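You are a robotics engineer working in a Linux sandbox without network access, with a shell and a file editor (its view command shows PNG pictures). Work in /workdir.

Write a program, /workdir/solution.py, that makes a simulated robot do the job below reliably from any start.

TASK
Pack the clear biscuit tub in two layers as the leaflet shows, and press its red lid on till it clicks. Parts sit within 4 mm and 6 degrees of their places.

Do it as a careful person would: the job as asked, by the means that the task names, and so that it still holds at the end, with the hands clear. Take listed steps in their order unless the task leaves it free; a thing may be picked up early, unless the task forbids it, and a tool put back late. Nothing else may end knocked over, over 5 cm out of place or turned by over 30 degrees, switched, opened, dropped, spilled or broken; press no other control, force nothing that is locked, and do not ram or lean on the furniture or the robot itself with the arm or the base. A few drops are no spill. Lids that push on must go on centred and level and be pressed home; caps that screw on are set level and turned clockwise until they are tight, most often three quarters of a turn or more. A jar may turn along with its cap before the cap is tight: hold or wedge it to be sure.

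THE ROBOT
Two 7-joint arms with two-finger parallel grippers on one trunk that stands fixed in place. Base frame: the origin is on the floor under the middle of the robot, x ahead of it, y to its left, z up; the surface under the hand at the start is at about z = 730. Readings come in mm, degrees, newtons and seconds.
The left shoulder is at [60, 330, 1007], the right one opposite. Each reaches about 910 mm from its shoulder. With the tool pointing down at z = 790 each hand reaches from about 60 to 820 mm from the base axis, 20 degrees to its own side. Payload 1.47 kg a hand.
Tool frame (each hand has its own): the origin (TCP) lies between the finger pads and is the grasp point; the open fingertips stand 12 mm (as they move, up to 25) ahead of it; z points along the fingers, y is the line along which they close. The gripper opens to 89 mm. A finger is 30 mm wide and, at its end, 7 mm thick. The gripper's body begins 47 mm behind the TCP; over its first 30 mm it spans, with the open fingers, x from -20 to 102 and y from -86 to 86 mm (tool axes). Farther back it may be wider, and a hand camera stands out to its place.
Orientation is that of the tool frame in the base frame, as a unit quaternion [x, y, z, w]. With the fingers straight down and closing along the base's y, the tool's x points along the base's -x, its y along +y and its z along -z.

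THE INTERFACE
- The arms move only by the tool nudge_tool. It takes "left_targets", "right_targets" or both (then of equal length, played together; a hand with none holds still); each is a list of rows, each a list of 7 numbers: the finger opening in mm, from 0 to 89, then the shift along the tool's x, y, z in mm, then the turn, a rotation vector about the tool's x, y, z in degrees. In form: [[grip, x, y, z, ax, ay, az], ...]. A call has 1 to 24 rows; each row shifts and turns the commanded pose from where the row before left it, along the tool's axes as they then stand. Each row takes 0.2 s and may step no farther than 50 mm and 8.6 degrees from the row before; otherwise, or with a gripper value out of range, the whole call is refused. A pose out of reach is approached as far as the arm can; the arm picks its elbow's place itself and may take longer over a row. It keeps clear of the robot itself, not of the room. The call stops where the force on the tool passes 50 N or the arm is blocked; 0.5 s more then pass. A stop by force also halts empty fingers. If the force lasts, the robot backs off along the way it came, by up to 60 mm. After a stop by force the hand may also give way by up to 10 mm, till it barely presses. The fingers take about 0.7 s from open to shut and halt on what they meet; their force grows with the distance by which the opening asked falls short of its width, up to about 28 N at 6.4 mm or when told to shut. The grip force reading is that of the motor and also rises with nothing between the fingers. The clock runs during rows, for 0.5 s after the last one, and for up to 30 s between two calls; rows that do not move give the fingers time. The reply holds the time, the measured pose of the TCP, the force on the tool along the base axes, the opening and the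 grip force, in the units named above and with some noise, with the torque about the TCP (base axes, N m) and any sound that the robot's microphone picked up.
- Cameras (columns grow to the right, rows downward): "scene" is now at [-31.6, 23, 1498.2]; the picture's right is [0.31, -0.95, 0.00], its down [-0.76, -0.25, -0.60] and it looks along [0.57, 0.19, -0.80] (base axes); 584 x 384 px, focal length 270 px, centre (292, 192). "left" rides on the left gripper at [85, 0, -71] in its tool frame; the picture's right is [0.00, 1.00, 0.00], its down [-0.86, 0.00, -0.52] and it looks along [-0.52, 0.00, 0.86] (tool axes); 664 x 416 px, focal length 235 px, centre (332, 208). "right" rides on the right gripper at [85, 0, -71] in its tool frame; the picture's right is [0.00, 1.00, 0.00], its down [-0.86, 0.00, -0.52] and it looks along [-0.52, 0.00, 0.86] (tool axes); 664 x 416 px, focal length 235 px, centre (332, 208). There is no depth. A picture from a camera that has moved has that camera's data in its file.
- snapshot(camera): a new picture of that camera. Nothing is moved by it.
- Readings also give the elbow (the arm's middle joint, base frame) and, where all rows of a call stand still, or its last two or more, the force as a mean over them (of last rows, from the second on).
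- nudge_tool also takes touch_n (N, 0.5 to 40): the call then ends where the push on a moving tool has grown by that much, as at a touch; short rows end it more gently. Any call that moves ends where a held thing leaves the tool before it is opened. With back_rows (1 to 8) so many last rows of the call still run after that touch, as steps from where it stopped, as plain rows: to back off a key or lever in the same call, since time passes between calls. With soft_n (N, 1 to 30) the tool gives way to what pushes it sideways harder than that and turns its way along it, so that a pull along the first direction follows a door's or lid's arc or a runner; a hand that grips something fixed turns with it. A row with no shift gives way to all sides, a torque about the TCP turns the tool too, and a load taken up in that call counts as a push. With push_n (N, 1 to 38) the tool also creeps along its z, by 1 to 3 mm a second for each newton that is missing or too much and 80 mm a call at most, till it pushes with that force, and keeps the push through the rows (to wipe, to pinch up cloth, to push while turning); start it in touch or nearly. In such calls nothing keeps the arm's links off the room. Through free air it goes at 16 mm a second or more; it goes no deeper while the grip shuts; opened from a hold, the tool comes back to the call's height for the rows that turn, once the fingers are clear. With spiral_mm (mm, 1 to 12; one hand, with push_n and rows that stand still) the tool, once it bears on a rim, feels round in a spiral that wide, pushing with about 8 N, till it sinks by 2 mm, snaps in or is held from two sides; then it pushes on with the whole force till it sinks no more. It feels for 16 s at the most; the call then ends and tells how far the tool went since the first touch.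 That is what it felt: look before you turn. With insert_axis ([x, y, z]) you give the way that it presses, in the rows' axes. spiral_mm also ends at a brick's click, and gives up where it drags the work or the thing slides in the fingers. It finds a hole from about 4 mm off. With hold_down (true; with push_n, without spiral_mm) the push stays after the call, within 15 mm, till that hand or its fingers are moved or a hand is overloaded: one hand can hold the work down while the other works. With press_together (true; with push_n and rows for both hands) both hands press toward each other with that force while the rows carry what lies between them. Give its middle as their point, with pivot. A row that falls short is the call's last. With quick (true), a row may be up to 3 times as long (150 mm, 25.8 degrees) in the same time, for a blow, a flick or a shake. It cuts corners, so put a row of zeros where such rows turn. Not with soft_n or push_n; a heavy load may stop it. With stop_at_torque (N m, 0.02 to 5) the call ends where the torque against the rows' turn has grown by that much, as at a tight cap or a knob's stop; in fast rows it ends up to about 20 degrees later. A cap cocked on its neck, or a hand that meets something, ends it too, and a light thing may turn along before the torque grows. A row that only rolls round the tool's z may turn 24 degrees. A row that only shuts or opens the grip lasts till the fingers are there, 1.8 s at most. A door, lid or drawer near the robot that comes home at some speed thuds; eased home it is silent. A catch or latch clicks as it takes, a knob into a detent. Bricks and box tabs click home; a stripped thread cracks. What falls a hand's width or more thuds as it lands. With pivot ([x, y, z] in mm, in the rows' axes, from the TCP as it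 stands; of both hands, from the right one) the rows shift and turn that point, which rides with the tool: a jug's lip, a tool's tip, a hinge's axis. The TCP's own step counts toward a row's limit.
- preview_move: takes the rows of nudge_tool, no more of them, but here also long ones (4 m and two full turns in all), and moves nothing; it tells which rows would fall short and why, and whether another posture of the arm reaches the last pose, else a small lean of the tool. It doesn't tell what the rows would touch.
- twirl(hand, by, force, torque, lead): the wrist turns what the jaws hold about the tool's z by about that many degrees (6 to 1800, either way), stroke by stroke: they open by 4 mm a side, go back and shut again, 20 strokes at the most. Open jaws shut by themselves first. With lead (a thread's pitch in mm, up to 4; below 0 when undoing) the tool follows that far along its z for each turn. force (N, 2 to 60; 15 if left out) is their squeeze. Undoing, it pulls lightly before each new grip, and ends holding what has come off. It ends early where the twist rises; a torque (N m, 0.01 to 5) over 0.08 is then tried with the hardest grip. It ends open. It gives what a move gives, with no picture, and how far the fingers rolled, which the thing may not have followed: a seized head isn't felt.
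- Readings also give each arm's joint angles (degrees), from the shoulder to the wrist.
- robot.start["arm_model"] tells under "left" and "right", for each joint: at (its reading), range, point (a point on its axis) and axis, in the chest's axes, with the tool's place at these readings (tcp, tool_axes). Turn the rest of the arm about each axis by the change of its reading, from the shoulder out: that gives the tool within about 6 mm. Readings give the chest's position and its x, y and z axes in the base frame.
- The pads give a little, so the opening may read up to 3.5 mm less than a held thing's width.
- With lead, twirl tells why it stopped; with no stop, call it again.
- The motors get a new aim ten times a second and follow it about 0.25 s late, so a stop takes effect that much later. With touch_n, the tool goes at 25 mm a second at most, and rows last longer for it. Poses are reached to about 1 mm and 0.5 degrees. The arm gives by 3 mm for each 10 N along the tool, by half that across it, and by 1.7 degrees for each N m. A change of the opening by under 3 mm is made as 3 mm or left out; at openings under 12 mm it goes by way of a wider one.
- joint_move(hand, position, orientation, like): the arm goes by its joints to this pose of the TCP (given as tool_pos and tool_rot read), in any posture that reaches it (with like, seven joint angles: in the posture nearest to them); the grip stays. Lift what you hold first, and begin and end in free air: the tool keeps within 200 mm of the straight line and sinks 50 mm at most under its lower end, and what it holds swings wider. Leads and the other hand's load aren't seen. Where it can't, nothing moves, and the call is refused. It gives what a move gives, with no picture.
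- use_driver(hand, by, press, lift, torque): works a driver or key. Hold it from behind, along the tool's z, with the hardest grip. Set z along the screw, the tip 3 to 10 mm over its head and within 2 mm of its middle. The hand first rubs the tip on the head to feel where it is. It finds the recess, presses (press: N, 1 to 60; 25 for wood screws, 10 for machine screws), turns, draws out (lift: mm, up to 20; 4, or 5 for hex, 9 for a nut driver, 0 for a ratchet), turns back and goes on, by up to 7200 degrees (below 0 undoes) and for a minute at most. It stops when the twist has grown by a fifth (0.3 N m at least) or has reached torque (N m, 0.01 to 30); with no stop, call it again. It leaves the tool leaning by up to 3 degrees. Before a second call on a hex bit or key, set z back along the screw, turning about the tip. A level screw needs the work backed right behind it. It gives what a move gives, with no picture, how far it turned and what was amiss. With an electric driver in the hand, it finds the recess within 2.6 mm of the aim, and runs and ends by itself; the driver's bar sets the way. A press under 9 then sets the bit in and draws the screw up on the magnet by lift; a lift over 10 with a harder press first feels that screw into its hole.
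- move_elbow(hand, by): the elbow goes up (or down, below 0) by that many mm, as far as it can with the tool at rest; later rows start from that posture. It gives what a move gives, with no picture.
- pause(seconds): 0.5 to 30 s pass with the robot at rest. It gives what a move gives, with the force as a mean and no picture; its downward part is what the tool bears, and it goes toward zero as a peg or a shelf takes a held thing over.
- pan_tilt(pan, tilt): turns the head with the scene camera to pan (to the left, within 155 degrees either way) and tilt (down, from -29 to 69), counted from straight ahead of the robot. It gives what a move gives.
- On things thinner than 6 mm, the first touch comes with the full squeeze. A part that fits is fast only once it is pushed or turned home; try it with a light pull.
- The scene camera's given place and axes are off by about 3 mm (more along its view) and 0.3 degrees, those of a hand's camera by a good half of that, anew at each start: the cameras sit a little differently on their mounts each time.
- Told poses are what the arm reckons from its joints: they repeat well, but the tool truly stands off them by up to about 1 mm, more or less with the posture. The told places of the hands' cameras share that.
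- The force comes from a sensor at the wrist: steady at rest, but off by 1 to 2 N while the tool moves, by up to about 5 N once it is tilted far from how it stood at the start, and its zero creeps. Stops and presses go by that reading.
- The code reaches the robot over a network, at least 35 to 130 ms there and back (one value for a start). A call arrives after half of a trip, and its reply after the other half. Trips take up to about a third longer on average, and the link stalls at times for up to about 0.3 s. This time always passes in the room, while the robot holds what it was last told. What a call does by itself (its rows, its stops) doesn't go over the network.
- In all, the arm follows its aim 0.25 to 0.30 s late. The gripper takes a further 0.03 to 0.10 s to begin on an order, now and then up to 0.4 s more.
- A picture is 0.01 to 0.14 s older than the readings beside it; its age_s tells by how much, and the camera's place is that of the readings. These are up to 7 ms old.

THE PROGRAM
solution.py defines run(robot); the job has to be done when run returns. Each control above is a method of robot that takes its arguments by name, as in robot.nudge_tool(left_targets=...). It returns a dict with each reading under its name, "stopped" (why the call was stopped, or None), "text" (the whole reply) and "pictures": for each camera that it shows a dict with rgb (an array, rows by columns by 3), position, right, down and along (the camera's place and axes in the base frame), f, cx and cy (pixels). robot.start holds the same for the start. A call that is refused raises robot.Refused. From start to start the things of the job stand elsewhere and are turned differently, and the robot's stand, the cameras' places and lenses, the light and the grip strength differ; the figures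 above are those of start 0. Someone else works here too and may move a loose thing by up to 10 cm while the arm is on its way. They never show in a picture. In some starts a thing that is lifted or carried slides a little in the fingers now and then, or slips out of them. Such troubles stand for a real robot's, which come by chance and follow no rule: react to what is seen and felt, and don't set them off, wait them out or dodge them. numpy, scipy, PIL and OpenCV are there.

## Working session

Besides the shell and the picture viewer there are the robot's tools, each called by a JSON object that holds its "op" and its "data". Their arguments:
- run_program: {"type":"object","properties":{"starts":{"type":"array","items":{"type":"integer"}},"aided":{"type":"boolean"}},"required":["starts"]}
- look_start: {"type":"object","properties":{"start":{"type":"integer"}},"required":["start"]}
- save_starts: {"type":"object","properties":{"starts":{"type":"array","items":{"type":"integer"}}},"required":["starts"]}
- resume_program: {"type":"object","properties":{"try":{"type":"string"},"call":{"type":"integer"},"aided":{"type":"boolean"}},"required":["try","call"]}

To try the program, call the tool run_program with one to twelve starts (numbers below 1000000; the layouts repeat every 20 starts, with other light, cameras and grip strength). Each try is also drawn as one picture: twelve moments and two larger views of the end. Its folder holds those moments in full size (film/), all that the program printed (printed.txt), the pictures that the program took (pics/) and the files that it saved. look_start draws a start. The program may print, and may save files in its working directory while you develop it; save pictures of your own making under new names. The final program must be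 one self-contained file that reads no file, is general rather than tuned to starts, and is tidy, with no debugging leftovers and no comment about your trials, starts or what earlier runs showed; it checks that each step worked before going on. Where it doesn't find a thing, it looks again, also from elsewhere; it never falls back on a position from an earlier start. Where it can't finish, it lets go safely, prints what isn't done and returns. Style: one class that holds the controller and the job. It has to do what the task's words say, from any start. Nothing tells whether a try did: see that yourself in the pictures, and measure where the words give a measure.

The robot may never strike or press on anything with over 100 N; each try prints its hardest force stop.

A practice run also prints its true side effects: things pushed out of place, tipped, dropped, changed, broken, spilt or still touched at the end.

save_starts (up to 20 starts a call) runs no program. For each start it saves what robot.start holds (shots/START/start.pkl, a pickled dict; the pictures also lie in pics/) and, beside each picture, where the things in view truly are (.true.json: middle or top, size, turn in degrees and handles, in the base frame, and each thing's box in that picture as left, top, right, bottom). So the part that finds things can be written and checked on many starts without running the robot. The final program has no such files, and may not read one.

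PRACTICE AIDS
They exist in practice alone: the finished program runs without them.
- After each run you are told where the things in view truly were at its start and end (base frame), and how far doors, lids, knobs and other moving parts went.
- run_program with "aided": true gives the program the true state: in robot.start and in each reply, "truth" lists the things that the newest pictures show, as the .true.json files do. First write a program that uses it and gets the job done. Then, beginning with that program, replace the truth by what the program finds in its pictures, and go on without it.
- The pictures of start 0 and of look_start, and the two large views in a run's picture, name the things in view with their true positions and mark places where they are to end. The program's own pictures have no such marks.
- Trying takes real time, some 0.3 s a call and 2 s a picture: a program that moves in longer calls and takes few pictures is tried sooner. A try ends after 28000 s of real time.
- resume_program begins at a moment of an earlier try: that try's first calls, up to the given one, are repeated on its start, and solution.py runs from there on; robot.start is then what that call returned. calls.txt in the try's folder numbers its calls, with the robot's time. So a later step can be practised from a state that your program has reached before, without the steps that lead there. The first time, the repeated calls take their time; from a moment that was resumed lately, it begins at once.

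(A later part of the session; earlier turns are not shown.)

View /tmp/m.png

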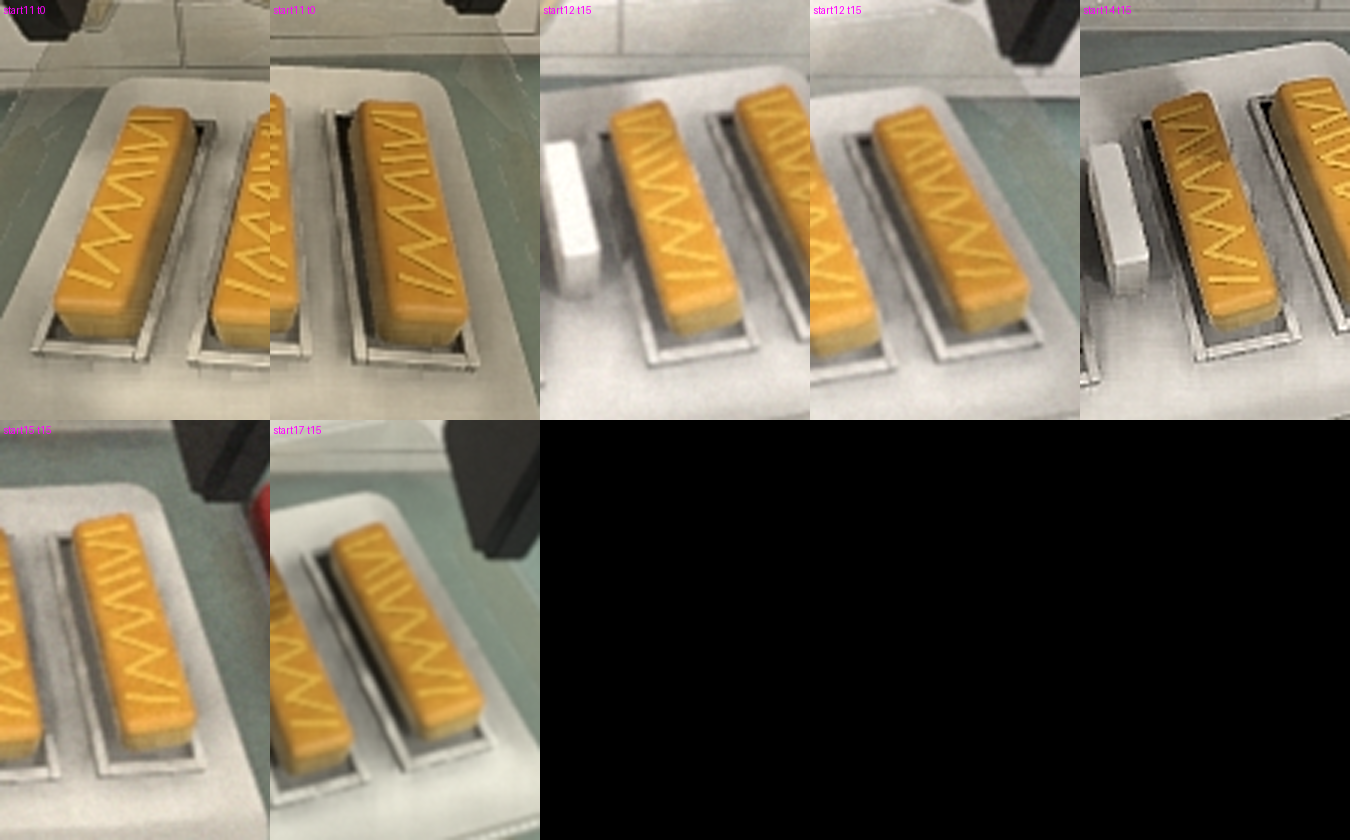

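```bash
cd /workdir && ls && wc -l src/*.py dev/*.py && cat src/a_head.py src/b_vision.py
```

```text
__pycache__
build.sh
dev
pics
runs
shots
solution.py
src
src_v1
start0
  124 src/a_head.py
  312 src/b_vision.py
  185 src/c_plan.py
  584 src/d_job.py
   48 dev/base.py
   45 dev/bundle.py
   63 dev/gb.py
   78 dev/hooks.py
   28 dev/ik.py
   14 dev/ld.py
   35 dev/lv.py
   17 dev/mont.py
   15 dev/slides.py
   18 dev/t_base.py
   10 dev/t_chroma.py
   26 dev/t_clove.py
   26 dev/t_fit.py
    9 dev/t_held.py
   14 dev/t_shows.py
   16 dev/t_stk.py
   25 dev/vis.py
 1692 total
"""Packs the biscuit tub in two layers and presses its lid on.

Units are mm, degrees and newtons. A pose is a 4x4 matrix in the base frame. A part's own frame has its
origin under its middle, x along its long side and z up.
"""
from dataclasses import dataclass
from functools import lru_cache
from itertools import combinations, product
from types import SimpleNamespace as Record

import cv2
import numpy as np
from scipy.spatial.transform import Rotation

TABLE = 730.0
UP = np.array([0.0, 0.0, 1.0])


# ---------------------------------------------------------------- geometry

def pose(x=0.0, y=0.0, z=0.0, yaw=0.0):
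    c, s = np.cos(np.radians(yaw)), np.sin(np.radians(yaw))
    return np.array([[c, -s, 0, x], [s, c, 0, y], [0, 0, 1, z], [0, 0, 0, 1.0]])


def twist(step):
    """The pose made of a shift and a rotation vector."""
    T = pose(*step[:3])
    T[:3, :3] = Rotation.from_rotvec(step[3:], degrees=True).as_matrix()
    return T


def between(A, B):
    """The shift and rotation vector that lead from A to B, in A's axes."""
    D = np.linalg.inv(A) @ B
    return np.r_[D[:3, 3], Rotation.from_matrix(D[:3, :3]).as_rotvec(degrees=True)]


def apply(T, points):
    return np.asarray(points, float) @ T[:3, :3].T + T[:3, 3]


def shifted(T, x=0.0, y=0.0, z=0.0):
    return pose(x, y, z) @ T


def yaw_of(T):
    return np.degrees(np.arctan2(T[1, 0], T[0, 0]))


def tilt_of(T):
    return np.degrees(np.arccos(np.clip(abs(T[2, 2]), 0, 1)))


def wrap(angle, period=360.0):
    return (angle + period / 2) % period - period / 2


def hand_pose(point, yaw=0.0, pitch=0.0, roll=0.0):
    """Fingers down. With all angles zero they close along y and the camera is on the robot's side."""
    T = pose(*point)
    T[:3, :3] = Rotation.from_euler('ZYX', [yaw, -pitch, roll], degrees=True).as_matrix() @ np.diag([-1.0, 1, -1])
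    return T


def hand_angles(T):
    return Rotation.from_matrix(T[:3, :3] * (-1, 1, -1)).as_euler('ZYX', degrees=True) * (1, -1, 1)


def outline(half_x, half_y, radius, step):
    """Points and outward normals round a rectangle with rounded corners."""
    points, normals = [], []
    core = np.array([half_x - radius, half_y - radius])
    for side, sign in enumerate(((1, 1), (-1, 1), (-1, -1), (1, -1))):
        count = max(1, round(np.pi / 2 * radius / step))
        for angle in np.pi / 2 * (side + (np.arange(count) + 0.5) / count):
            normals.append([np.cos(angle), np.sin(angle)])
            points.append(core * sign + radius * np.array(normals[-1]))
        normal = np.round([-np.sin(np.pi / 2 * side), np.cos(np.pi / 2 * side)])
        along, half = np.array([-normal[1], normal[0]]), core[side % 2]
        count = round(2 * half / step)
        for k in range(count):
            normals.append(normal)
            points.append(normal * (half_x, half_y) + along * half * ((2 * k + 1) / count - 1))
    return np.c_[points, np.zeros(len(points))], np.c_[normals, np.zeros(len(points))]


def box(xs, ys, zs):
    return np.array(list(product(xs, ys, zs)), float)


# ---------------------------------------------------------------- the gripper

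def tip_lead(opening):
    """How far the fingertips stand ahead of the TCP."""
    return np.sqrt(55.0 ** 2 - (opening / 2 - 9.0) ** 2) - 30.0


def gripper_pieces(opening):
    """Corners of the convex pieces of the fingers and the gripper's body, in the tool frame."""
    face, tip = opening / 2, tip_lead(opening)
    elbow = min(face + 48, 86)
    link = [(face + 14, tip - 40), (face + 25.5, tip - 52), (elbow, tip - 68), (elbow, -70), (face, tip - 50), (5, -60)]
    finger = [box((-15, 15), (face, face + 7), (tip - 39, tip)),
              box((-8.5, 8.5), (face + 7, face + 13.7), (tip - 41, tip - 7)),
              box((-14, 14), (face, face + 16), (tip - 50, tip - 39)),
              np.array([(x, y, z) for x in (-8, 8) for y, z in link]),
              np.array([(x, y, z) for x in (-19, 19) for y, z in ((face + 2, tip - 48), (face + 13, tip - 48),
                                                                  (3, -50), (20, -60))])]
    body = np.r_[box((-20, 20), (-53, 53), (-47,)), box((-37, 37), (-53, 53), (-56, -65))]
    return finger + [piece * (1, -1, 1) for piece in finger] + [body]


@lru_cache(maxsize=None)
def gripper_cloud(opening):
    """Points all over the fingers, the body, the camera and the wrist, in the tool frame."""
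    points = [box((88,), (-19, 0, 19), (-61,)), box((104,), (-19, 0, 19), (-83,)), box((65,), (-19, 19), (-63,)),
              box((-45, 45), (-45, 45), (-110, -180, -250))]
    for piece in gripper_pieces(opening):
        spacing = 4 if piece[:, 2].max() > -25 else 8
        points += [np.linspace(a, b, int(np.linalg.norm(a - b) / spacing) + 2) for a, b in combinations(piece, 2)]
    points = np.concatenate(points)
    return points[np.unique(np.round(points / 2), axis=0, return_index=True)[1]]


# ---------------------------------------------------------------- pictures

# The hand camera's nominal place in the tool frame; its x is the picture's right and its z the line of sight.
MOUNT = np.array([[0, -0.8559, -0.5171, 85.2], [1, 0, 0, 0], [0, -0.5171, 0.8559, -70.3], [0, 0, 0, 1]])


def table_colour(rgb):
    """The colour of the table, which is the greenest large area in view."""
    pixels = cv2.blur(rgb.astype(np.float32), (5, 5))[::3, ::3].reshape(-1, 3) + 1
    pixels = pixels[pixels[:, 1] > 70]
    hue = np.log(pixels[:, [0, 2]] / pixels[:, [1]])
    low, high = np.percentile(hue[:, 0], (4, 12))
    chosen = (hue[:, 0] >= low) & (hue[:, 0] <= high)
    for _ in range(5):
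        chosen = np.linalg.norm(hue - np.median(hue[chosen], axis=0), axis=1) < 0.03
    return np.median(pixels[chosen], axis=0)


def make_view(picture, camera, table):
    """A picture in units of the table's colour, with its camera's pose and its colour channels."""
    image = picture['rgb'].astype(np.float32) / table.astype(np.float32)
    soft = cv2.GaussianBlur(image, (0, 0), 1.2) + 0.02
    warm, blue = np.log(soft[..., 0] / soft[..., 1]), np.log(soft[..., 2] / soft[..., 1])
    bare = (abs(warm) < 0.055) & (abs(blue) < 0.07) & (soft[..., 1] > 0.35)
    level = np.median(soft[..., 1][bare]) if bare.mean() > 0.03 else 1.0
    r, g, b = cv2.split(image / level)
    light = soft[..., 1] / level
    tints = [cv2.GaussianBlur(np.log((channel + 0.05) / (g + 0.05)), (0, 0), 0.8) for channel in (r, b)]
    return Record(
        camera=camera, f=picture['f'], centre=np.array([picture['cx'], picture['cy']]) - 0.5,
        seen=np.ones(r.shape, np.uint8), warm=warm, blue=blue, light=light,
        channels={'yellow': (r + g) / 2 - b, 'red': r + b - 2 * g, 'white': b, 'orange': r - 1.38 * g,
                  'dark': -np.maximum(r, g), 'rim': -np.hypot(tints[0] - 0.16, tints[1]),
                  'bright': np.log((r + 2 * g + b) / 4 + 0.05)},
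        areas={'table': bare,
               'glass': (abs(warm - 0.02) < 0.09) & (abs(blue) < 0.07) & (light > 0.4) & (light < 1.35),
               'yellow': (blue < -0.45) & (warm > 0.2) & (warm < 0.75) & (light > 0.25),
               'red': (warm > 0.6) & (blue > -0.25),
               'white': (warm > 0.06) & (warm < 0.2) & (abs(blue) < 0.1) & (light > 0.95)})


def project(view, points):
    local = (np.asarray(points, float) - view.camera[:3, 3]) @ view.camera[:3, :3]
    return view.centre + view.f * local[..., :2] / np.maximum(local[..., 2:], 1.0)


def on_plane(view, pixels, height):
    """Where the rays through these pixels meet a level plane."""
    slopes = (np.asarray(pixels, float) - view.centre) / view.f
    rays = np.concatenate([slopes, np.ones_like(slopes[..., :1])], -1) @ view.camera[:3, :3].T
    eye = view.camera[:3, 3]
    return eye + rays * ((height - eye[2]) / np.minimum(rays[..., 2:], -1e-3))


def sample(image, pixels):
    grid = np.asarray(pixels, np.float32)
    flat = grid if grid.ndim == 3 else grid.reshape(1, -1, 2)
    return cv2.remap(image.astype(np.float32, copy=False), flat, None, cv2.INTER_LINEAR).reshape(grid.shape[:-1])


def hide(view, pieces, margin=3):
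    """A copy of the view in which what lies behind these convex pieces counts as unseen."""
    cover = np.zeros_like(view.seen)
    for piece in pieces:
        cv2.fillConvexPoly(cover, cv2.convexHull(np.round(project(view, piece)).astype(np.int32)), 1)
    cover = cv2.dilate(cover, np.ones((2 * margin + 1,) * 2, np.uint8))
    return Record(**{**vars(view), 'seen': view.seen & (1 - cover)})


# ---------------------------------------------------------------- fitting outlines

def contour(shape, T, eye):
    """The points of a shape that form its outline as seen from the eye, with their normals, in its own frame."""
    if shape.profile is None:
        return shape.points, shape.normals
    eye = apply(np.linalg.inv(T), eye)
    inward = np.sum((eye - shape.points) * shape.normals, axis=1)
    angles = np.arctan2(shape.profile[:, 0] - inward[:, None], eye[2] - shape.profile[:, 1])
    chosen = shape.profile[np.argmax(angles, axis=1)]
    points = shape.points + shape.normals * chosen[:, :1] + np.outer(chosen[:, 1], (0, 0, 1))
    # Seen at a flat angle, the tub's far rim is lost among reflections.
    keep = angles.max(axis=1) < np.radians(38 if shape.channel == 'rim' else 180)
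    return points[keep], shape.normals[keep]


def probe(view, shape, T, reach):
    """Edge strength across the outline, within reach pixels, and how the outline moves with the pose."""
    points, normals = contour(shape, T, view.camera[:3, 3])
    tangents = getattr(shape, 'tangents', np.cross((0, 0, 1), normals))
    pixels = project(view, apply(T, points))
    along = project(view, apply(T, points + 0.1 * tangents)) - pixels
    along /= np.linalg.norm(along, axis=1, keepdims=True) + 1e-9
    across = along[:, ::-1] * (1, -1)
    across *= np.sign(np.sum(across * (project(view, apply(T, points + 0.1 * normals)) - pixels), axis=1))[:, None]
    motion = np.stack([np.sum((project(view, apply(T @ twist(step), points)) - pixels) * across, axis=1) / 0.01
                       for step in 0.01 * np.eye(6)], axis=1)
    offsets = np.arange(-reach, reach + 0.1, 0.25)
    grid = pixels[:, None] + offsets[:, None] * across[:, None]

    def at(channel, shift):
        return np.mean([sample(view.channels[channel], grid + shift * across[:, None] + k * along[:, None])
                        for k in (-2, 0, 2)], axis=0)

    def line(channel, width, contrast):
        middle, inside, outside = at(channel, 0) / contrast, at(channel, -width) / contrast, at(channel, width) / contrast
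        rise = np.minimum(middle - (inside + outside) / 2, 2 * (middle - np.maximum(inside, outside)) + 0.5)
        return 2 * np.tanh(rise / 2)

    if shape.channel == 'rim':
        strength = 0.7 * (line('rim', 3.5, 0.015) + line('bright', 2.0, 0.05))
    else:
        strength = sum(at(shape.channel, -k) - at(shape.channel, k) for k in (0.5, 1.5)) / 0.3
    seen = sample(view.seen, grid) > 0.99
    return Record(offsets=offsets, strength=strength * seen, motion=motion, seen=seen[:, len(offsets) // 2],
                  points=points, normals=normals)


def sweep(view, shape, T, motions):
    """The pose near T whose outline lies on the strongest edges; each of the motions is tried up to its full size either way."""
    edges = probe(view, shape, T, 0)
    if not edges.seen.any():
        return T
    travels = abs(edges.motion[edges.seen] @ np.transpose(motions)).max(axis=0)
    steps = np.array(list(product(*[np.linspace(-1, 1, 2 * min(int(np.ceil(travel)), 12) + 1) * (travel > 0)
                                    for travel in travels]))) @ motions
    moves = steps @ edges.motion.T
    edges = probe(view, shape, T, min(np.ceil(abs(moves[:, edges.seen]).max()) + 1, 70))
    columns = np.clip(np.round((moves - edges.offsets[0]) * 4), 0, len(edges.offsets) - 1).astype(int)
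    support = cv2.dilate(np.tanh(np.maximum(edges.strength, 0) / 2), np.ones((1, 5), np.uint8))
    votes = support[np.arange(len(support)), columns].sum(axis=1)
    return T @ twist(steps[np.argmax(votes - 0.1 * np.linalg.norm(steps, axis=1))])


def fit(views, shape, T, spread):
    """Moves the pose T until the shape's outline lies on the edges in these views.

    spread is the doubt in each of the six degrees of freedom. The result holds the pose, the share of the visible
    outline that has an edge, and the doubt that remains.
    """
    start, prior = T, np.diag(1 / np.square(np.maximum(spread, 1e-3)))
    for reach in (4, 3, 2, 2):
        probes = [probe(view, shape, T, reach) for view in views]
        offsets = probes[0].offsets
        strength, motion, seen, normals = (np.concatenate([getattr(edges, name) for edges in probes])
                                           for name in ('strength', 'motion', 'seen', 'normals'))
        peak = np.argmax(strength * np.exp(-0.5 * (offsets / reach) ** 2), axis=1)
        near = abs(offsets - offsets[peak][:, None]) <= 1.5
        top = (strength * near).max(axis=1)
        hump = np.maximum(strength - 0.75 * top[:, None], 0) * near
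        error = hump @ offsets / (hump.sum(axis=1) + 1e-9)
        found = seen & (top > 0.4) & (abs(error) < reach - 0.3)
        step, known = np.zeros(6), between(start, T)
        for width in (reach, reach / 2, 0.7, 0.5, 0.5):
            left = error - motion @ step
            weight = found * np.minimum(top, 1) / (1 + (left / width) ** 2) ** 2
            normal = (motion.T * weight) @ motion + prior
            step = np.linalg.solve(normal, (motion.T * weight) @ error - prior @ known)
        T = T @ twist(step)
    good, facing = found * (abs(left) < 1.0) * np.minimum(top, 1), normals[:, :2] ** 2
    return Record(pose=T, share=good.sum() / max(seen.sum(), 1), both=min(good @ facing / np.maximum(seen @ facing, 8)), visible=seen.mean(),
                  doubt=np.sqrt(np.diag(np.linalg.inv(normal))), dbg=(probes, left, found))


def solid(half_x, half_y, radius, profile, channel, step=3.0):
    """A part's shape: its plan, and its profile as (outward offset, height) pairs."""
    points, normals = outline(half_x, half_y, radius, step)
    return Record(half=np.array([half_x, half_y]), radius=radius, points=points, normals=normals,
                  profile=np.array(profile, float), channel=channel)


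SHAPES = {
    'tub': solid(82.5, 57.5, 9, [(0, 60.3)], 'rim'),
    'wells': solid(79.4, 54.4, 9.5, [(0, 0.5), (0, 1.7)], 'yellow'),
    'ribs': solid(79.3, 54.3, 9.5, [(0, 1.4), (0, 2.2)], 'white'),
    'lid': solid(87.5, 62.5, 12.5, [(0, 4.2), (0, 9.3), (-1, 10.3)], 'red'),
    'biscuit': solid(15, 15, 15, [(-1.8, 0), (-0.9, 3), (-0.5, 7), (-1.3, 12), (-3.7, 16), (-7.5, 19.2), (-12, 21)],
                     'yellow', 2.0),
    'stick': solid(29.1, 7.5, 4, [(0, 0), (0, 11.4), (-2, 14)], 'yellow', 2.0),
}


def finger_edges(opening):
    """Straight edges of the open fingers that stand out against what lies behind them, in the camera's nominal frame."""
    face, tip = opening / 2, tip_lead(opening)
    edges = [((-14.5, face, tip - 33), (-14.5, face, tip - 5), (0, -1, 0)),
             ((-10, face, tip - 0.5), (11, face, tip - 0.5), (0, -1, 0)),
             ((15, face + 3, tip), (15, face + 6, tip), (0, 0, 1)),
             ((15, face + 7.8, tip - 9), (15, face + 7.8, tip - 2), (0, 1, 0)),
             ((8.5, face + 13.7, tip - 30), (8.5, face + 13.7, tip - 10), (0, 1, 0))]
    rows = []
    for side, (start, end, normal) in product((1, -1), np.array(edges, float)):
        rows += [np.array([point, (end - start) / np.linalg.norm(end - start), normal]) * (1, side, 1)
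                 for point in np.linspace(start, end, 10)]
    points, tangents, normals = np.swapaxes(rows, 0, 1)
    return Record(points=apply(np.linalg.inv(MOUNT), points), tangents=tangents @ MOUNT[:3, :3],
                  normals=normals @ MOUNT[:3, :3], profile=None, channel='dark')


def find_mount(pictures, opening, table):
    """Where a hand's camera truly sits, from where it sees its own open fingers, or None."""
    brightest = {**pictures[0], 'rgb': np.max([picture['rgb'] for picture in pictures], axis=0)}
    view, shape = make_view(brightest, np.eye(4), table), finger_edges(opening)
    result = fit([view], shape, sweep(view, shape, np.eye(4), 5.5 * np.eye(3, 6)), (10, 10, 10, 0.1, 0.1, 0.5))
    return pose(-0.25) @ MOUNT @ np.linalg.inv(result.pose) if result.share > 0.8 else None


# ---------------------------------------------------------------- searching

def plan_distance(points, half, radius=0.0):
    """Signed distance in plan from a rectangle with rounded corners."""
    gap = abs(np.asarray(points, float)[..., :2]) - np.asarray(half) + radius
    return np.linalg.norm(np.maximum(gap, 0), axis=-1) + np.minimum(gap.max(axis=-1), 0) - radius


def candidates(views, kind, height, centre, span):
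    """Level poses at which the pictures have a patch of about the part's colour and plan, the likeliest first."""
    shape = SHAPES[kind]
    cell = 3.0 if shape.half[0] > 50 else 2.0
    xs, ys = (np.arange(c - s, c + s, cell) for c, s in zip(centre, span))

    def from_above(layer, rise):
        points = np.stack(np.meshgrid(xs, ys, height + rise, indexing='ij'), axis=-1)[:, :, 0]
        total, count = 0.0, 0.0
        for view in views:
            pixels = project(view, points)
            total = total + sample(cv2.blur(layer(view) * view.seen.astype(np.float32), (2, 2)), pixels)
            count = count + sample(view.seen, pixels)
        return total / np.maximum(count, 1.0)

    def greyness(view):
        return np.clip(view.warm / 0.03, -1, 1.5) * view.areas['glass']

    def ridges(view):
        rim = view.channels['rim']
        ridge = np.clip((rim - cv2.GaussianBlur(rim, (0, 0), 2.5)) / 0.005, -1.5, 1.5)
        return ridge * cv2.erode(view.areas['glass'].astype(np.uint8), np.ones((7, 7), np.uint8))

    if kind == 'tub':
        terms = [(from_above(lambda view: greyness(view) - ~view.areas['glass'] * 1.0, 4), -99, -4, 0.5),
                 (from_above(greyness, 4), 4, 14, -0.5), (from_above(ridges, 60), -2, 2, 1.0)]
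    else:
        rise = shape.profile[:, 1].mean()
        own = from_above(lambda view: view.areas[shape.channel], rise)
        other = from_above(lambda view: ~view.areas[shape.channel], rise)
        terms = [(own - other, -99, -2, 1.0), (own, 5, 12, -1.0)]
        if shape.half[0] > 50:
            terms.append((from_above(lambda view: view.areas['table'], 0), 5, 12, 0.3))
    size = int((np.linalg.norm(shape.half) + 15) / cell)
    stencil = np.stack(np.meshgrid(*[cell * np.arange(-size, size + 1)] * 2, 0.0, indexing='ij'), axis=-1)[:, :, 0]
    yaws = [0.0] if kind == 'biscuit' else np.arange(0, 180, 3.0 if kind == 'tub' else 6.0)
    scores = []
    for yaw in yaws:
        distance = plan_distance(apply(pose(yaw=-yaw), stencil), shape.half, shape.radius)
        bands = [((distance > low) & (distance < high)).astype(np.float32) for _, low, high, _ in terms]
        scores.append(sum(weight * cv2.filter2D(layer, -1, band / band.sum(), borderType=cv2.BORDER_CONSTANT)
                          for (layer, _, _, weight), band in zip(terms, bands)))
    best, turned = np.max(scores, axis=0), np.argmax(scores, axis=0)
    peaks = np.argwhere((best == cv2.dilate(best, np.ones((11, 11), np.uint8))) & (best > 0.3))
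    peaks = sorted(peaks, key=lambda peak: -best[tuple(peak)])[:6 if shape.half[0] > 50 else 24]
    return [pose(xs[i], ys[j], height, yaws[turned[i, j]]) for i, j in peaks]


def measure(view, kind, T, shift=6.0, turn=4.0):
    """Fits a part that stands level near the pose T."""
    turn = 0.0 if kind == 'biscuit' else turn * (2 if kind == 'stick' else 1)
    spread = np.array([shift, shift, 0.7 if kind in SLOTS else 0.1, 0, 0, turn])
    return fit([view], SHAPES[kind], sweep(view, SHAPES[kind], T, np.diag(spread)[[0, 1, 5]]), spread)


def measure_held(view, kind, H):
    """Fits a part that was gripped at the pose H in the tool frame, and may have slid or swung between the pads."""
    if kind in SEAT:
        slides = np.array([between(H, twist(step) @ H) for step in np.diag((5.0, 0, 9, 0, 9, 0))[[0, 2, 4]]])
        spread = (3, 3, 3, 3, 3, 3)
    else:
        slides, spread = np.array([(0, 0, 9.0, 0, 0, 0)]), (0.6, 0.6, 4, 0, 0, 0 if kind == 'biscuit' else 2)
    T = view.tool @ H
    for size in (1.0, 0.25):
        T = sweep(view, SHAPES[kind], T, slides * size)
    return fit([view], SHAPES[kind], T, spread)


def convincing(result, share=0.62):
    return result.share > share and result.both > share / 2 and result.visible > 0.3 and result.doubt[:2].max() < 1.5


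def locate(views, kind, height, centre, span, share=0.72):
    """The parts of a kind that stand at this height within span of the centre, the best fit first."""
    found = []
    for guess in candidates(views, kind, height, centre, span):
        results = [result for result in (measure(view, kind, guess, 12.0 if kind == 'tub' else 6.0) for view in views)
                   if convincing(result, share)]
        if results:
            found.append(min(results, key=lambda result: result.doubt[:2].max()))
    found.sort(key=lambda result: -result.share)
    return [result for k, result in enumerate(found)
            if all(np.linalg.norm(result.pose[:2, 3] - other.pose[:2, 3]) > 14 for other in found[:k])]


def cloves(view, T, half):
    """Where upright biscuits stand in the plane of T, within half of its origin, going by the dark clove on top of each."""
    xs, ys = (np.arange(-h - 5, h + 5.1, 0.5) for h in half)
    plan = np.stack(np.meshgrid(xs, ys, 22.0, indexing='ij'), axis=-1)[:, :, 0]
    pixels = project(view, apply(T, plan))
    light, warm, seen = (cv2.blur(sample(layer, pixels), (3, 3)) for layer in (view.channels['bright'], view.warm, view.seen))
    ring = np.round(9 * outline(1, 1, 1, 0.5)[0][:, :2]).astype(int)
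    light_round, warm_round = (np.array([np.roll(layer, step, axis=(0, 1)) for step in ring]) for layer in (light, warm))
    dot = (light_round.min(axis=0) - light) * np.clip(np.median(warm_round, axis=0) / 0.25 - 0.8, 0, 1) * (seen > 0.99)
    peaks = (dot == cv2.dilate(dot, np.ones((25, 25), np.uint8))) & (dot > 0.25) & np.all(abs(plan[..., :2]) <= half, axis=-1)
    return sorted((Record(pose=T @ pose(*plan[i, j, :2]), share=dot[i, j]) for i, j in np.argwhere(peaks)),
                  key=lambda result: -result.share)
```

```bash
cd /workdir && cat src/c_plan.py && cat dev/hooks.py dev/lv.py dev/lg.sh build.sh
```

```text
# ---------------------------------------------------------------- the parts and their places

NAMES = {'tub': 'tub', 'wells': 'well insert', 'biscuit': 'pineapple biscuit', 'ribs': 'ribbed insert',
         'stick': 'cheese stick', 'lid': 'lid'}
ORDER = ('wells', 'biscuit', 'ribs', 'stick', 'lid')
RIM = 62.0                                            # the tub's height
SHEET = 4.0                                           # how far a baking sheet lifts what lies on it
SAFE = TABLE + RIM + 14                               # nothing that travels hangs lower than this
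SEAT = {'wells': 4.0, 'ribs': 33.0, 'lid': 55.5}      # the height of their undersides in the packed tub
UNDER = {'wells': 'tub', 'biscuit': 'wells', 'ribs': 'wells', 'stick': 'ribs', 'lid': 'ribs'}
SLOTS = {'biscuit': [pose(x, y, 3) for y in (28, -28) for x in (-50, 50, 0)],
         'stick': [pose(x, 0, 3, 90) for x in (-56, 56, -23, 23)]}

# The upright blocks that a part is made of: x, y, half length, half width, corner radius, height.
BLOCKS = {
    'wells': [(0, 0, 79.5, 54.5, 9, 3), (0, 0, 16, 5, 1, 28)] + [(x, y, 4, 4, 4, 29) for x in (-71, 71) for y in (-47, 47)],
    'ribs': [(0, 0, 79.5, 54.5, 9, 3), (0, 0, 4, 15, 1, 23)],
    'lid': [(0, 0, 87.5, 62.5, 12, 10), (0, 0, 30, 8, 1, 35)],
    'biscuit': [(0, 0, 15, 15, 15, 20)],
    'stick': [(0, 0, 29.5, 8, 3, 15)],
    'bump': [(0, 0, 8, 8, 8, 2)],
    'tub': [(0, y, 84, 1.5, 0, RIM) for y in (-57.5, 57.5)] + [(x, 0, 1.5, 59, 0, RIM) for x in (-82.5, 82.5)]
           + [(x, y, 4, 4, 3, RIM) for x in (-81, 81) for y in (-56, 56)],
}


@dataclass(eq=False)
class Part:
    """A loose part. One that has strayed lies where it was moved to or has fallen."""
    kind: str
    pose: np.ndarray
    strayed: bool = False


def covers(kind, T, other):
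    """Whether the origin of the other pose lies within the plan of a part at T."""
    return plan_distance(apply(np.linalg.inv(T), other[:3, 3]), SHAPES[kind].half) < 0


def part_pieces(kind, T):
    """Corners of a part's blocks."""
    return [apply(T, box((x - a, x + a), (y - b, y + b), (0, top))) for x, y, a, b, _, top in BLOCKS[kind]]


def clearance(points, parts, wall):
    """For each set of points, the least distance to these parts and to the leaflet.

    The parts count as solid below their tops, so the result also holds for the way straight up. The leaflet leans back
    by about 20 degrees from its foot, which is no nearer than x = wall.
    """
    gaps = ((wall - points[..., 0]) * 0.94 + (points[..., 2] - TABLE) * 0.34).min(axis=-1)
    heights = points[..., 2].reshape(-1, points.shape[-2]).min(axis=0)
    for kind, T in parts:
        for x, y, a, b, radius, top in BLOCKS[kind]:
            low = heights < T[2, 3] + top + 10
            if low.any():
                local = apply(np.linalg.inv(T), points[..., low, :]) - (x, y, top)
                side, above = plan_distance(local, (a, b), radius), local[..., 2]
                gap = np.hypot(np.maximum(side, 0), np.maximum(above, 0)) + np.minimum(np.maximum(side, above), 0)
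                gaps = np.minimum(gaps, gap.min(axis=-1))
    return gaps


def rear(kind, T):
    """How far from the robot a part extends."""
    return apply(T, SHAPES[kind].points)[:, 0].max()


# ---------------------------------------------------------------- grasps and reach

SIDE = {'left': 1, 'right': -1}


def make_grasp(yaw, pitch, roll, width, centre, depth, floor, cost, squeeze, spare):
    """The tool's pose in a part's frame: the pads reach up to depth past the centre, but stay above the floor."""
    G = hand_pose((0, 0, 0), yaw, pitch, roll)
    drop = 15 * abs(G[2, 0]) + (width / 2 + 7) * abs(G[2, 1])
    depth = min(depth, (centre[2] - floor - drop) / -G[2, 2])
    G[:3, 3] = np.array(centre) + (depth - tip_lead(width)) * G[:3, 2]
    return Record(pose=G, width=width, depth=depth, ask=max(width - squeeze, 0), wide=width + spare,
                  loose=width + min(spare, 5), cost=cost + (pitch / 12) ** 2 + (roll / 8) ** 2)


def all_grasps():
    grasps = {kind: [] for kind in NAMES}
    for pitch in (-15, -10, -5, 0, 5, 10, 15, 20, 25, 30):
        for kind, yaw, width, height, floor, cost in (
                ('wells', 0, 10, 20, 10, 0), ('wells', 90, 32, 20, 8, 0.5), ('ribs', 90, 8, 17, 9, 0),
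                ('ribs', 0, 30, 17, 6, 0.5), ('lid', 90, 60, 25, 13, 0), ('lid', 0, 16, 25, 13, 1.5)):
            grasps[kind].append(make_grasp(yaw, pitch, 0, width, (0, 0, height), 15, floor, cost, 20, 14))
        grasps['stick'].append(make_grasp(90, pitch, 0, 58, (0, 0, 10), 4, 3.5, 0.3, 4.5, 10))
        for along, roll in product((0, -26, 26), (0, -5, 5)):
            grasps['stick'].append(make_grasp(0, pitch, roll, 15.5, (along, 0, 10), 4, 3.5, abs(along) / 20, 4.5, 10))
        for roll in (0, -5, 5, -8, 8, -11, 11):
            grasps['biscuit'].append(make_grasp(0, pitch, roll, 28.5, (0, 0, 8), 2.5, 1.2, 0, 3.5, 11))
    return {kind: [grasp for grasp in options if grasp.depth >= 0] for kind, options in grasps.items()}


GRASPS = all_grasps()


def arm_line(hand, T):
    """The direction from an arm's shoulder to its tool."""
    return np.degrees(np.arctan2(T[..., 1, 3] - 330 * SIDE[hand], T[..., 0, 3] - 60))


def wrist_turn(hand, T):
    """The hand's yaw from the line of its arm, counted the way in which its wrist has room."""
    yaw = np.degrees(np.arctan2(-T[..., 1, 0], -T[..., 0, 0]))
    return wrap(SIDE[hand] * (yaw - arm_line(hand, T)) - 95) + 95


def strain(hand, T):
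    """How awkward these tool poses are for an arm; infinite if it can't take them."""
    axis = T[..., :3, 2]
    wrist = T[..., :3, 3] - 247 * axis - (60, 330 * SIDE[hand], 1007)
    along = np.sum(wrist * axis, axis=-1)
    stretch = np.hypot(along, np.linalg.norm(wrist - along[..., None] * axis, axis=-1) - 76)
    turn = abs(wrist_turn(hand, T) - 95)
    cost = (np.maximum(stretch - 590, 0) / 25) ** 2 + (np.maximum(turn - 80, 0) / 20) ** 2
    return np.where((stretch < 638) & (turn < 103), cost, np.inf)


def leg(hand, A, B, step=40.0):
    """Poses from A, not included, to B in steps that fit a row; the hand turns the way its wrist allows."""
    ends = [np.r_[T[:3, 3], arm_line(hand, T) + SIDE[hand] * wrist_turn(hand, T), hand_angles(T)[1:]] for T in (A, B)]
    change = ends[1] - ends[0]
    count = int(max(np.linalg.norm(change[:3]) / step, np.linalg.norm(change[3:]) / 7.5)) + 1
    return [hand_pose(at[:3], *at[3:]) for at in np.linspace(*ends, count + 1)[1:]]


def turns_of(kind):
    """The turns about the vertical that leave a part looking the same."""
    return np.array([pose(yaw=yaw) for yaw in range(0, 360, 5 if kind == 'biscuit' else 180)])


def hover(T, cloud, height):
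    """The pose straight above T at which the lowest of these tool points is at the height."""
    return shifted(T, z=height - apply(T, cloud)[:, 2].min())


def posture_costs(hand, poses, lift):
    """The strain of working at these poses and above them; hands whose camera is on the robot's side see better."""
    return np.maximum(strain(hand, poses), strain(hand, pose(z=lift) @ poses)) + 0.3 * (1 + poses[:, 0, 0])


def best_pose(poses, costs, opening, parts, wall):
    """The cheapest of these tool poses once the room round the gripper is counted in: its cost and its index."""
    usable = np.flatnonzero(np.isfinite(costs))
    for cloud in (gripper_cloud(opening)[::12], gripper_cloud(opening)):
        if not len(usable):
            return np.inf, None
        room = clearance(cloud @ np.swapaxes(poses[usable, :3, :3], 1, 2) + poses[usable, None, :3, 3], parts, wall)
        totals = costs[usable] + np.where(room > 0.3, np.maximum(4 - room, 0) ** 2, np.inf)
        order = np.argsort(totals)[:12]
        usable, least = usable[order[np.isfinite(totals[order])]], totals.min()
    return (least, usable[0]) if len(usable) else (np.inf, None)


def plan_transfers(kind, source, target, parts, wall, hands):
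    """The best few ways to take a part from the source to the target; hands tells the extra cost of each hand.

    A plan has a hand, a grasp, and the turns of the part's frame at which that grasp is used at either end.
    """
    options, turns = [], turns_of(kind)
    for hand, grasp in product(hands, GRASPS[kind]):
        ends = [T @ turns @ grasp.pose for T in (source, target)]
        costs = [posture_costs(hand, poses, SAFE + 15 - T[2, 3]) for poses, T in zip(ends, (source, target))]
        options.append((grasp.cost + hands[hand] + costs[0].min() + costs[1].min(), hand, grasp, ends, costs))
    nearby = [[(other, T) for other, T in parts if np.linalg.norm(T[:2, 3] - end[:2, 3]) < BLOCKS[other][0][2] + reach]
              for end, reach in ((source, 110), (target, 60))]
    plans = []
    for least, hand, grasp, ends, costs in sorted(options, key=lambda option: option[0]):
        if not np.isfinite(least) or (len(plans) >= 4 and least > plans[0].cost):
            break
        put_cost, put = best_pose(ends[1], costs[1], grasp.loose, nearby[1], wall)
        if put is not None:
            take_cost, take = best_pose(ends[0], costs[0], grasp.wide, nearby[0], max(wall, rear(kind, source) + 8))
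            if take is not None:
                plans.append(Record(hand=hand, grasp=grasp, take=turns[take], put=turns[put],
                                    cost=grasp.cost + hands[hand] + take_cost + put_cost))
                plans.sort(key=lambda plan: plan.cost)
    return plans[:6]


# ================= development hooks (not part of the final program)
import pickle as _pk, traceback as _tb, time as _time
_KIND={'biscuit tub':'tub','well insert':'wells','ribbed insert':'ribs','tub lid':'lid','pineapple biscuit':'biscuit','cheese stick':'stick'}
_G=Record(log=open('dev.log','w'),views=[],calls=0,packer=None,truth=[],depth=0)
np.set_printoptions(precision=1,suppress=True,linewidth=200)
def _say(*a):
    print('%d'%_G.calls,*a,file=_G.log,flush=True)
def _tp(t):
    k=_KIND[t['name']]
    return pose(*t['centre'][:2],t['foot_top_z'][0],t['yaw']+(90 if k=='stick' else 0))
def _err(kind,T):
    c=[t for t in _G.truth if _KIND.get(t['name'])==kind]
    if not c: return ''
    t=min(c,key=lambda t:np.linalg.norm((_tp(t)-T)[:3,3])); X=_tp(t)
    return 'ERR %s %s tilt %s'%((T-X)[:3,3],'' if kind=='biscuit' else '%.1f'%wrap(yaw_of(T)-yaw_of(X),180),t['tilt'])
def _f(T): return '%s y%.1f t%.1f'%(T[:3,3],yaw_of(T),tilt_of(T))
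_call=Packer.call
def _call2(self,name,**k):
    _G.packer=self
    r=_call(self,name,**k); _G.calls+=1; h=self.hand
    if 'truth' in r: _G.truth=r['truth']
    if name=='snapshot':
        p=r['pictures'][k['camera']]; import inspect
        _G.views.append(dict(call=_G.calls,hand=h,camera=k['camera'],pic={**p,'rgb':cv2.imencode('.png',p['rgb'])[1]},tool=self.tool(),opening=self.opening(),truth=r.get('truth'),
            where=[f.function for f in inspect.stack()[1:7] if not f.function.startswith(('_','<'))],
            state=_pk.dumps({**{n:getattr(self,n) for n in ('table','mount','held','base','filled','wall')},'loose':[Record(**vars(p)) for p in self.loose]})))
        _say('  snap',len(_G.views)-1,h[0],self.tool()[:3,3],hand_angles(self.tool()))
    elif r.get('stopped') or r.get('heard'):
        _say('  !',name,self.tool()[:3,3],'F',r.get(h+'_force'),'M',r.get(h+'_moment'),'open',self.opening(),(r.get('stopped') or '')[:110],r.get('heard') or '')
    return r
Packer.call=_call2
_fit=fit
def fit(views,shape,T,spread):
    r=_fit(views,shape,T,spread); kind=[k for k,v in SHAPES.items() if v is shape]
    if not _G.depth: _say('    fit',kind[0] if kind else 'other',len(views),_f(r.pose),'sh %.2f/%.2f vis %.2f dbt %.2f'%(r.share,r.both,r.visible,r.doubt[:2].max()),_err(kind[0],r.pose) if kind else '')
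    return r
_locate=locate
def locate(views,kind,*a,**k):
    _G.depth+=1; R=_locate(views,kind,*a,**k); _G.depth-=1
    _say('  locate',kind,len(R),[(*r.pose[:3,3].round().astype(int).tolist(),round(float(r.share),2)) for r in R])
    return R
def _wrap(name,show):
    if not hasattr(Packer,name): return
    f=getattr(Packer,name)
    def g(self,*a,**k):
        r=f(self,*a,**k); _say(name,show(self,r,*a,**k)); return r
    setattr(Packer,name,g)
_wrap('lower',lambda s,r,goal,*a,**k:'h %.1f xy %s F %s M %s'%(r,(s.tool()-goal)[:2,3],s.reading[s.hand+'_force'],s.reading[s.hand+'_moment']))
_wrap('align',lambda s,r,goal,*a,**k:between(s.tool(),goal))
_wrap('set_grip',lambda s,r,o:'%.1f -> %s %s'%(o,s.opening(),s.reading[s.hand+'_gripper_force']))
_wrap('contact',lambda s,r:'%s F %s'%(r,s.reading[s.hand+'_force']))
_wrap('see_held',lambda s,r,v:between(np.linalg.inv(s.held.grasp.pose),s.held.pose@np.linalg.inv(s.held.turn)) if hasattr(s.held,'turn') else s.held.pose[:3,3])
_wrap('can_reach',lambda s,r,p:r)
_wrap('choose_plan',lambda s,r,part,target:'NO PLAN' if r is None else '== %s %s %s w%.0f take %s put %s cost %.1f q %s'%(part.kind,part.pose[:3,3],r.hand,r.grasp.width,hand_angles(part.pose@r.take@r.grasp.pose),hand_angles(target@r.put@r.grasp.pose),r.cost,np.array(s.reading[s.hand+'_joint angles']).round().astype(int)))
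_wrap('unfold',lambda s,r,g:np.array(s.reading[s.hand+'_joint angles']))
_wrap('shows',lambda s,r,v,k,i:(k,i,bool(r)))
_wrap('inspect',lambda s,r,k:(k,s.filled[k],[(p.pose[:3,3]) for p in s.spare(k)]))
_wrap('search',lambda s,r,k,n:(k,s.missing(k),[(p.pose[:3,3]) for p in s.spare(k)]))
_wrap('put_back',lambda s,r:'')
def _ti(self,*a):
    Exception.__init__(self,*a); _say('TROUBLE',*a); print('T',_G.calls,end=' ')
Trouble.__init__=_ti
_run=run
class _Proxy:
    def __init__(s,r): s._r=r
    def __getattr__(s,n): return getattr(s._r,n)
    def preview_move(s,**k):
        r=s._r.preview_move(**k); _G.calls+=1
        if 'fall short' in r['text']: _say('  preview',len(list(k.values())[0]),r['text'][:260])
        return r
def run(robot):
    t0=_time.time()
    try: _run(_Proxy(robot))
    except Exception: print(_tb.format_exc()[-1200:]); _say(_tb.format_exc())
    _pk.dump(_G.views,open('views.pkl','wb'))
    print('calls',_G.calls,'pics',len(_G.views),'real %.0f'%(_time.time()-t0),'robot',_G.packer.reading['time'],'click',_G.packer.clicked)
# load logged views of a dev run
import sys,pickle,glob; sys.path.insert(0,'/workdir/dev')
from ld import sheet
exec(''.join(open(f'/workdir/src/{n}.py').read() for n in('a_head','b_vision','c_plan','d_job')))
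np.set_printoptions(precision=2,suppress=True,linewidth=200)
KIND={'biscuit tub':'tub','well insert':'wells','ribbed insert':'ribs','tub lid':'lid','pineapple biscuit':'biscuit','cheese stick':'stick'}
def tpose(t):
    k=KIND[t['name']]
    return pose(*t['centre'][:2],t['foot_top_z'][0],t['yaw']+(90 if k=='stick' else 0))
def load(run):
    V=pickle.load(open(glob.glob(f'/workdir/runs/{run}/views.pkl')[0],'rb'))
    for x in V:
        x['pic']['rgb']=cv2.imdecode(x['pic']['rgb'],1); x['state']=pickle.loads(x['state'])
    return V
def truths(x,kind): return [tpose(t) for t in x['truth'] or [] if KIND.get(t['name'])==kind]
def packer(x,V=None):
    P=Packer(Record(start={})); P.__dict__.update(x['state']); P.loose=[Part(p.kind,p.pose) for p in P.loose]; P.hand=h=x['hand']
    if V is not None: P.table,P.mount=V[-1]['state']['table'],V[-1]['state']['mount']
    P.reading={h+'_tool_pos':x['tool'][:3,3],h+'_tool_rot':Rotation.from_matrix(x['tool'][:3,:3]).as_quat(),h+'_opening':x['opening']}
    P.grip[h]=x['opening']
    return P
def vw(x,V=None): return packer(x,V).view(x['pic'])
def draw(x,v,fits,scale=2):
    im=cv2.resize(x['pic']['rgb'],None,fx=scale,fy=scale,interpolation=cv2.INTER_CUBIC)
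    m=cv2.resize(v.seen,None,fx=scale,fy=scale,interpolation=cv2.INTER_NEAREST)
    cs,_=cv2.findContours(1-m,cv2.RETR_LIST,cv2.CHAIN_APPROX_SIMPLE); cv2.drawContours(im,cs,-1,(0,255,255),1)
    for r in fits:
        e,left,found=r.dbg; e=e[0]
        for p,l,f,s in zip(project(v,apply(r.pose,e.points)),left,found,e.seen):
            if s: cv2.circle(im,tuple(int(q) for q in (p+0.5)*scale),1,(0,0,255) if f and abs(l)<1 else (255,0,255),-1)
    return im[::-1,::-1]
def show(run,idx,cols=2,scale=1.0):
    V=load(run); sheet([V[i]['pic']['rgb'][::-1,::-1] for i in idx],'/tmp/m.png',cols,scale,idx)
if __name__=='__main__':
    show(sys.argv[1],[int(a) for a in sys.argv[2].split(',')],*[f(a) for f,a in zip((int,float),sys.argv[3:])])
#!/bin/bash
# lg.sh run from to [filter]
awk -v a=${2:-0} -v b=${3:-9999} '$1>=a && $1<=b' /workdir/runs/$1/dev.log | grep -v can_reach | grep -E "${4:-.}" | sed 's/  */ /g; s/\[ /[/g; s/ \]/]/g; s/stopped in row/row/; s/the force on the tool changed by as much as was asked.*/touch/; s/nudge_tool //' | cut -c1-190
#!/bin/bash
cd /workdir; cat src/a_head.py src/b_vision.py src/c_plan.py src/d_job.py > solution.py
[ "$1" = final ] || cat dev/hooks.py >> solution.py
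python3 -m py_compile solution.py && wc -l solution.py
```

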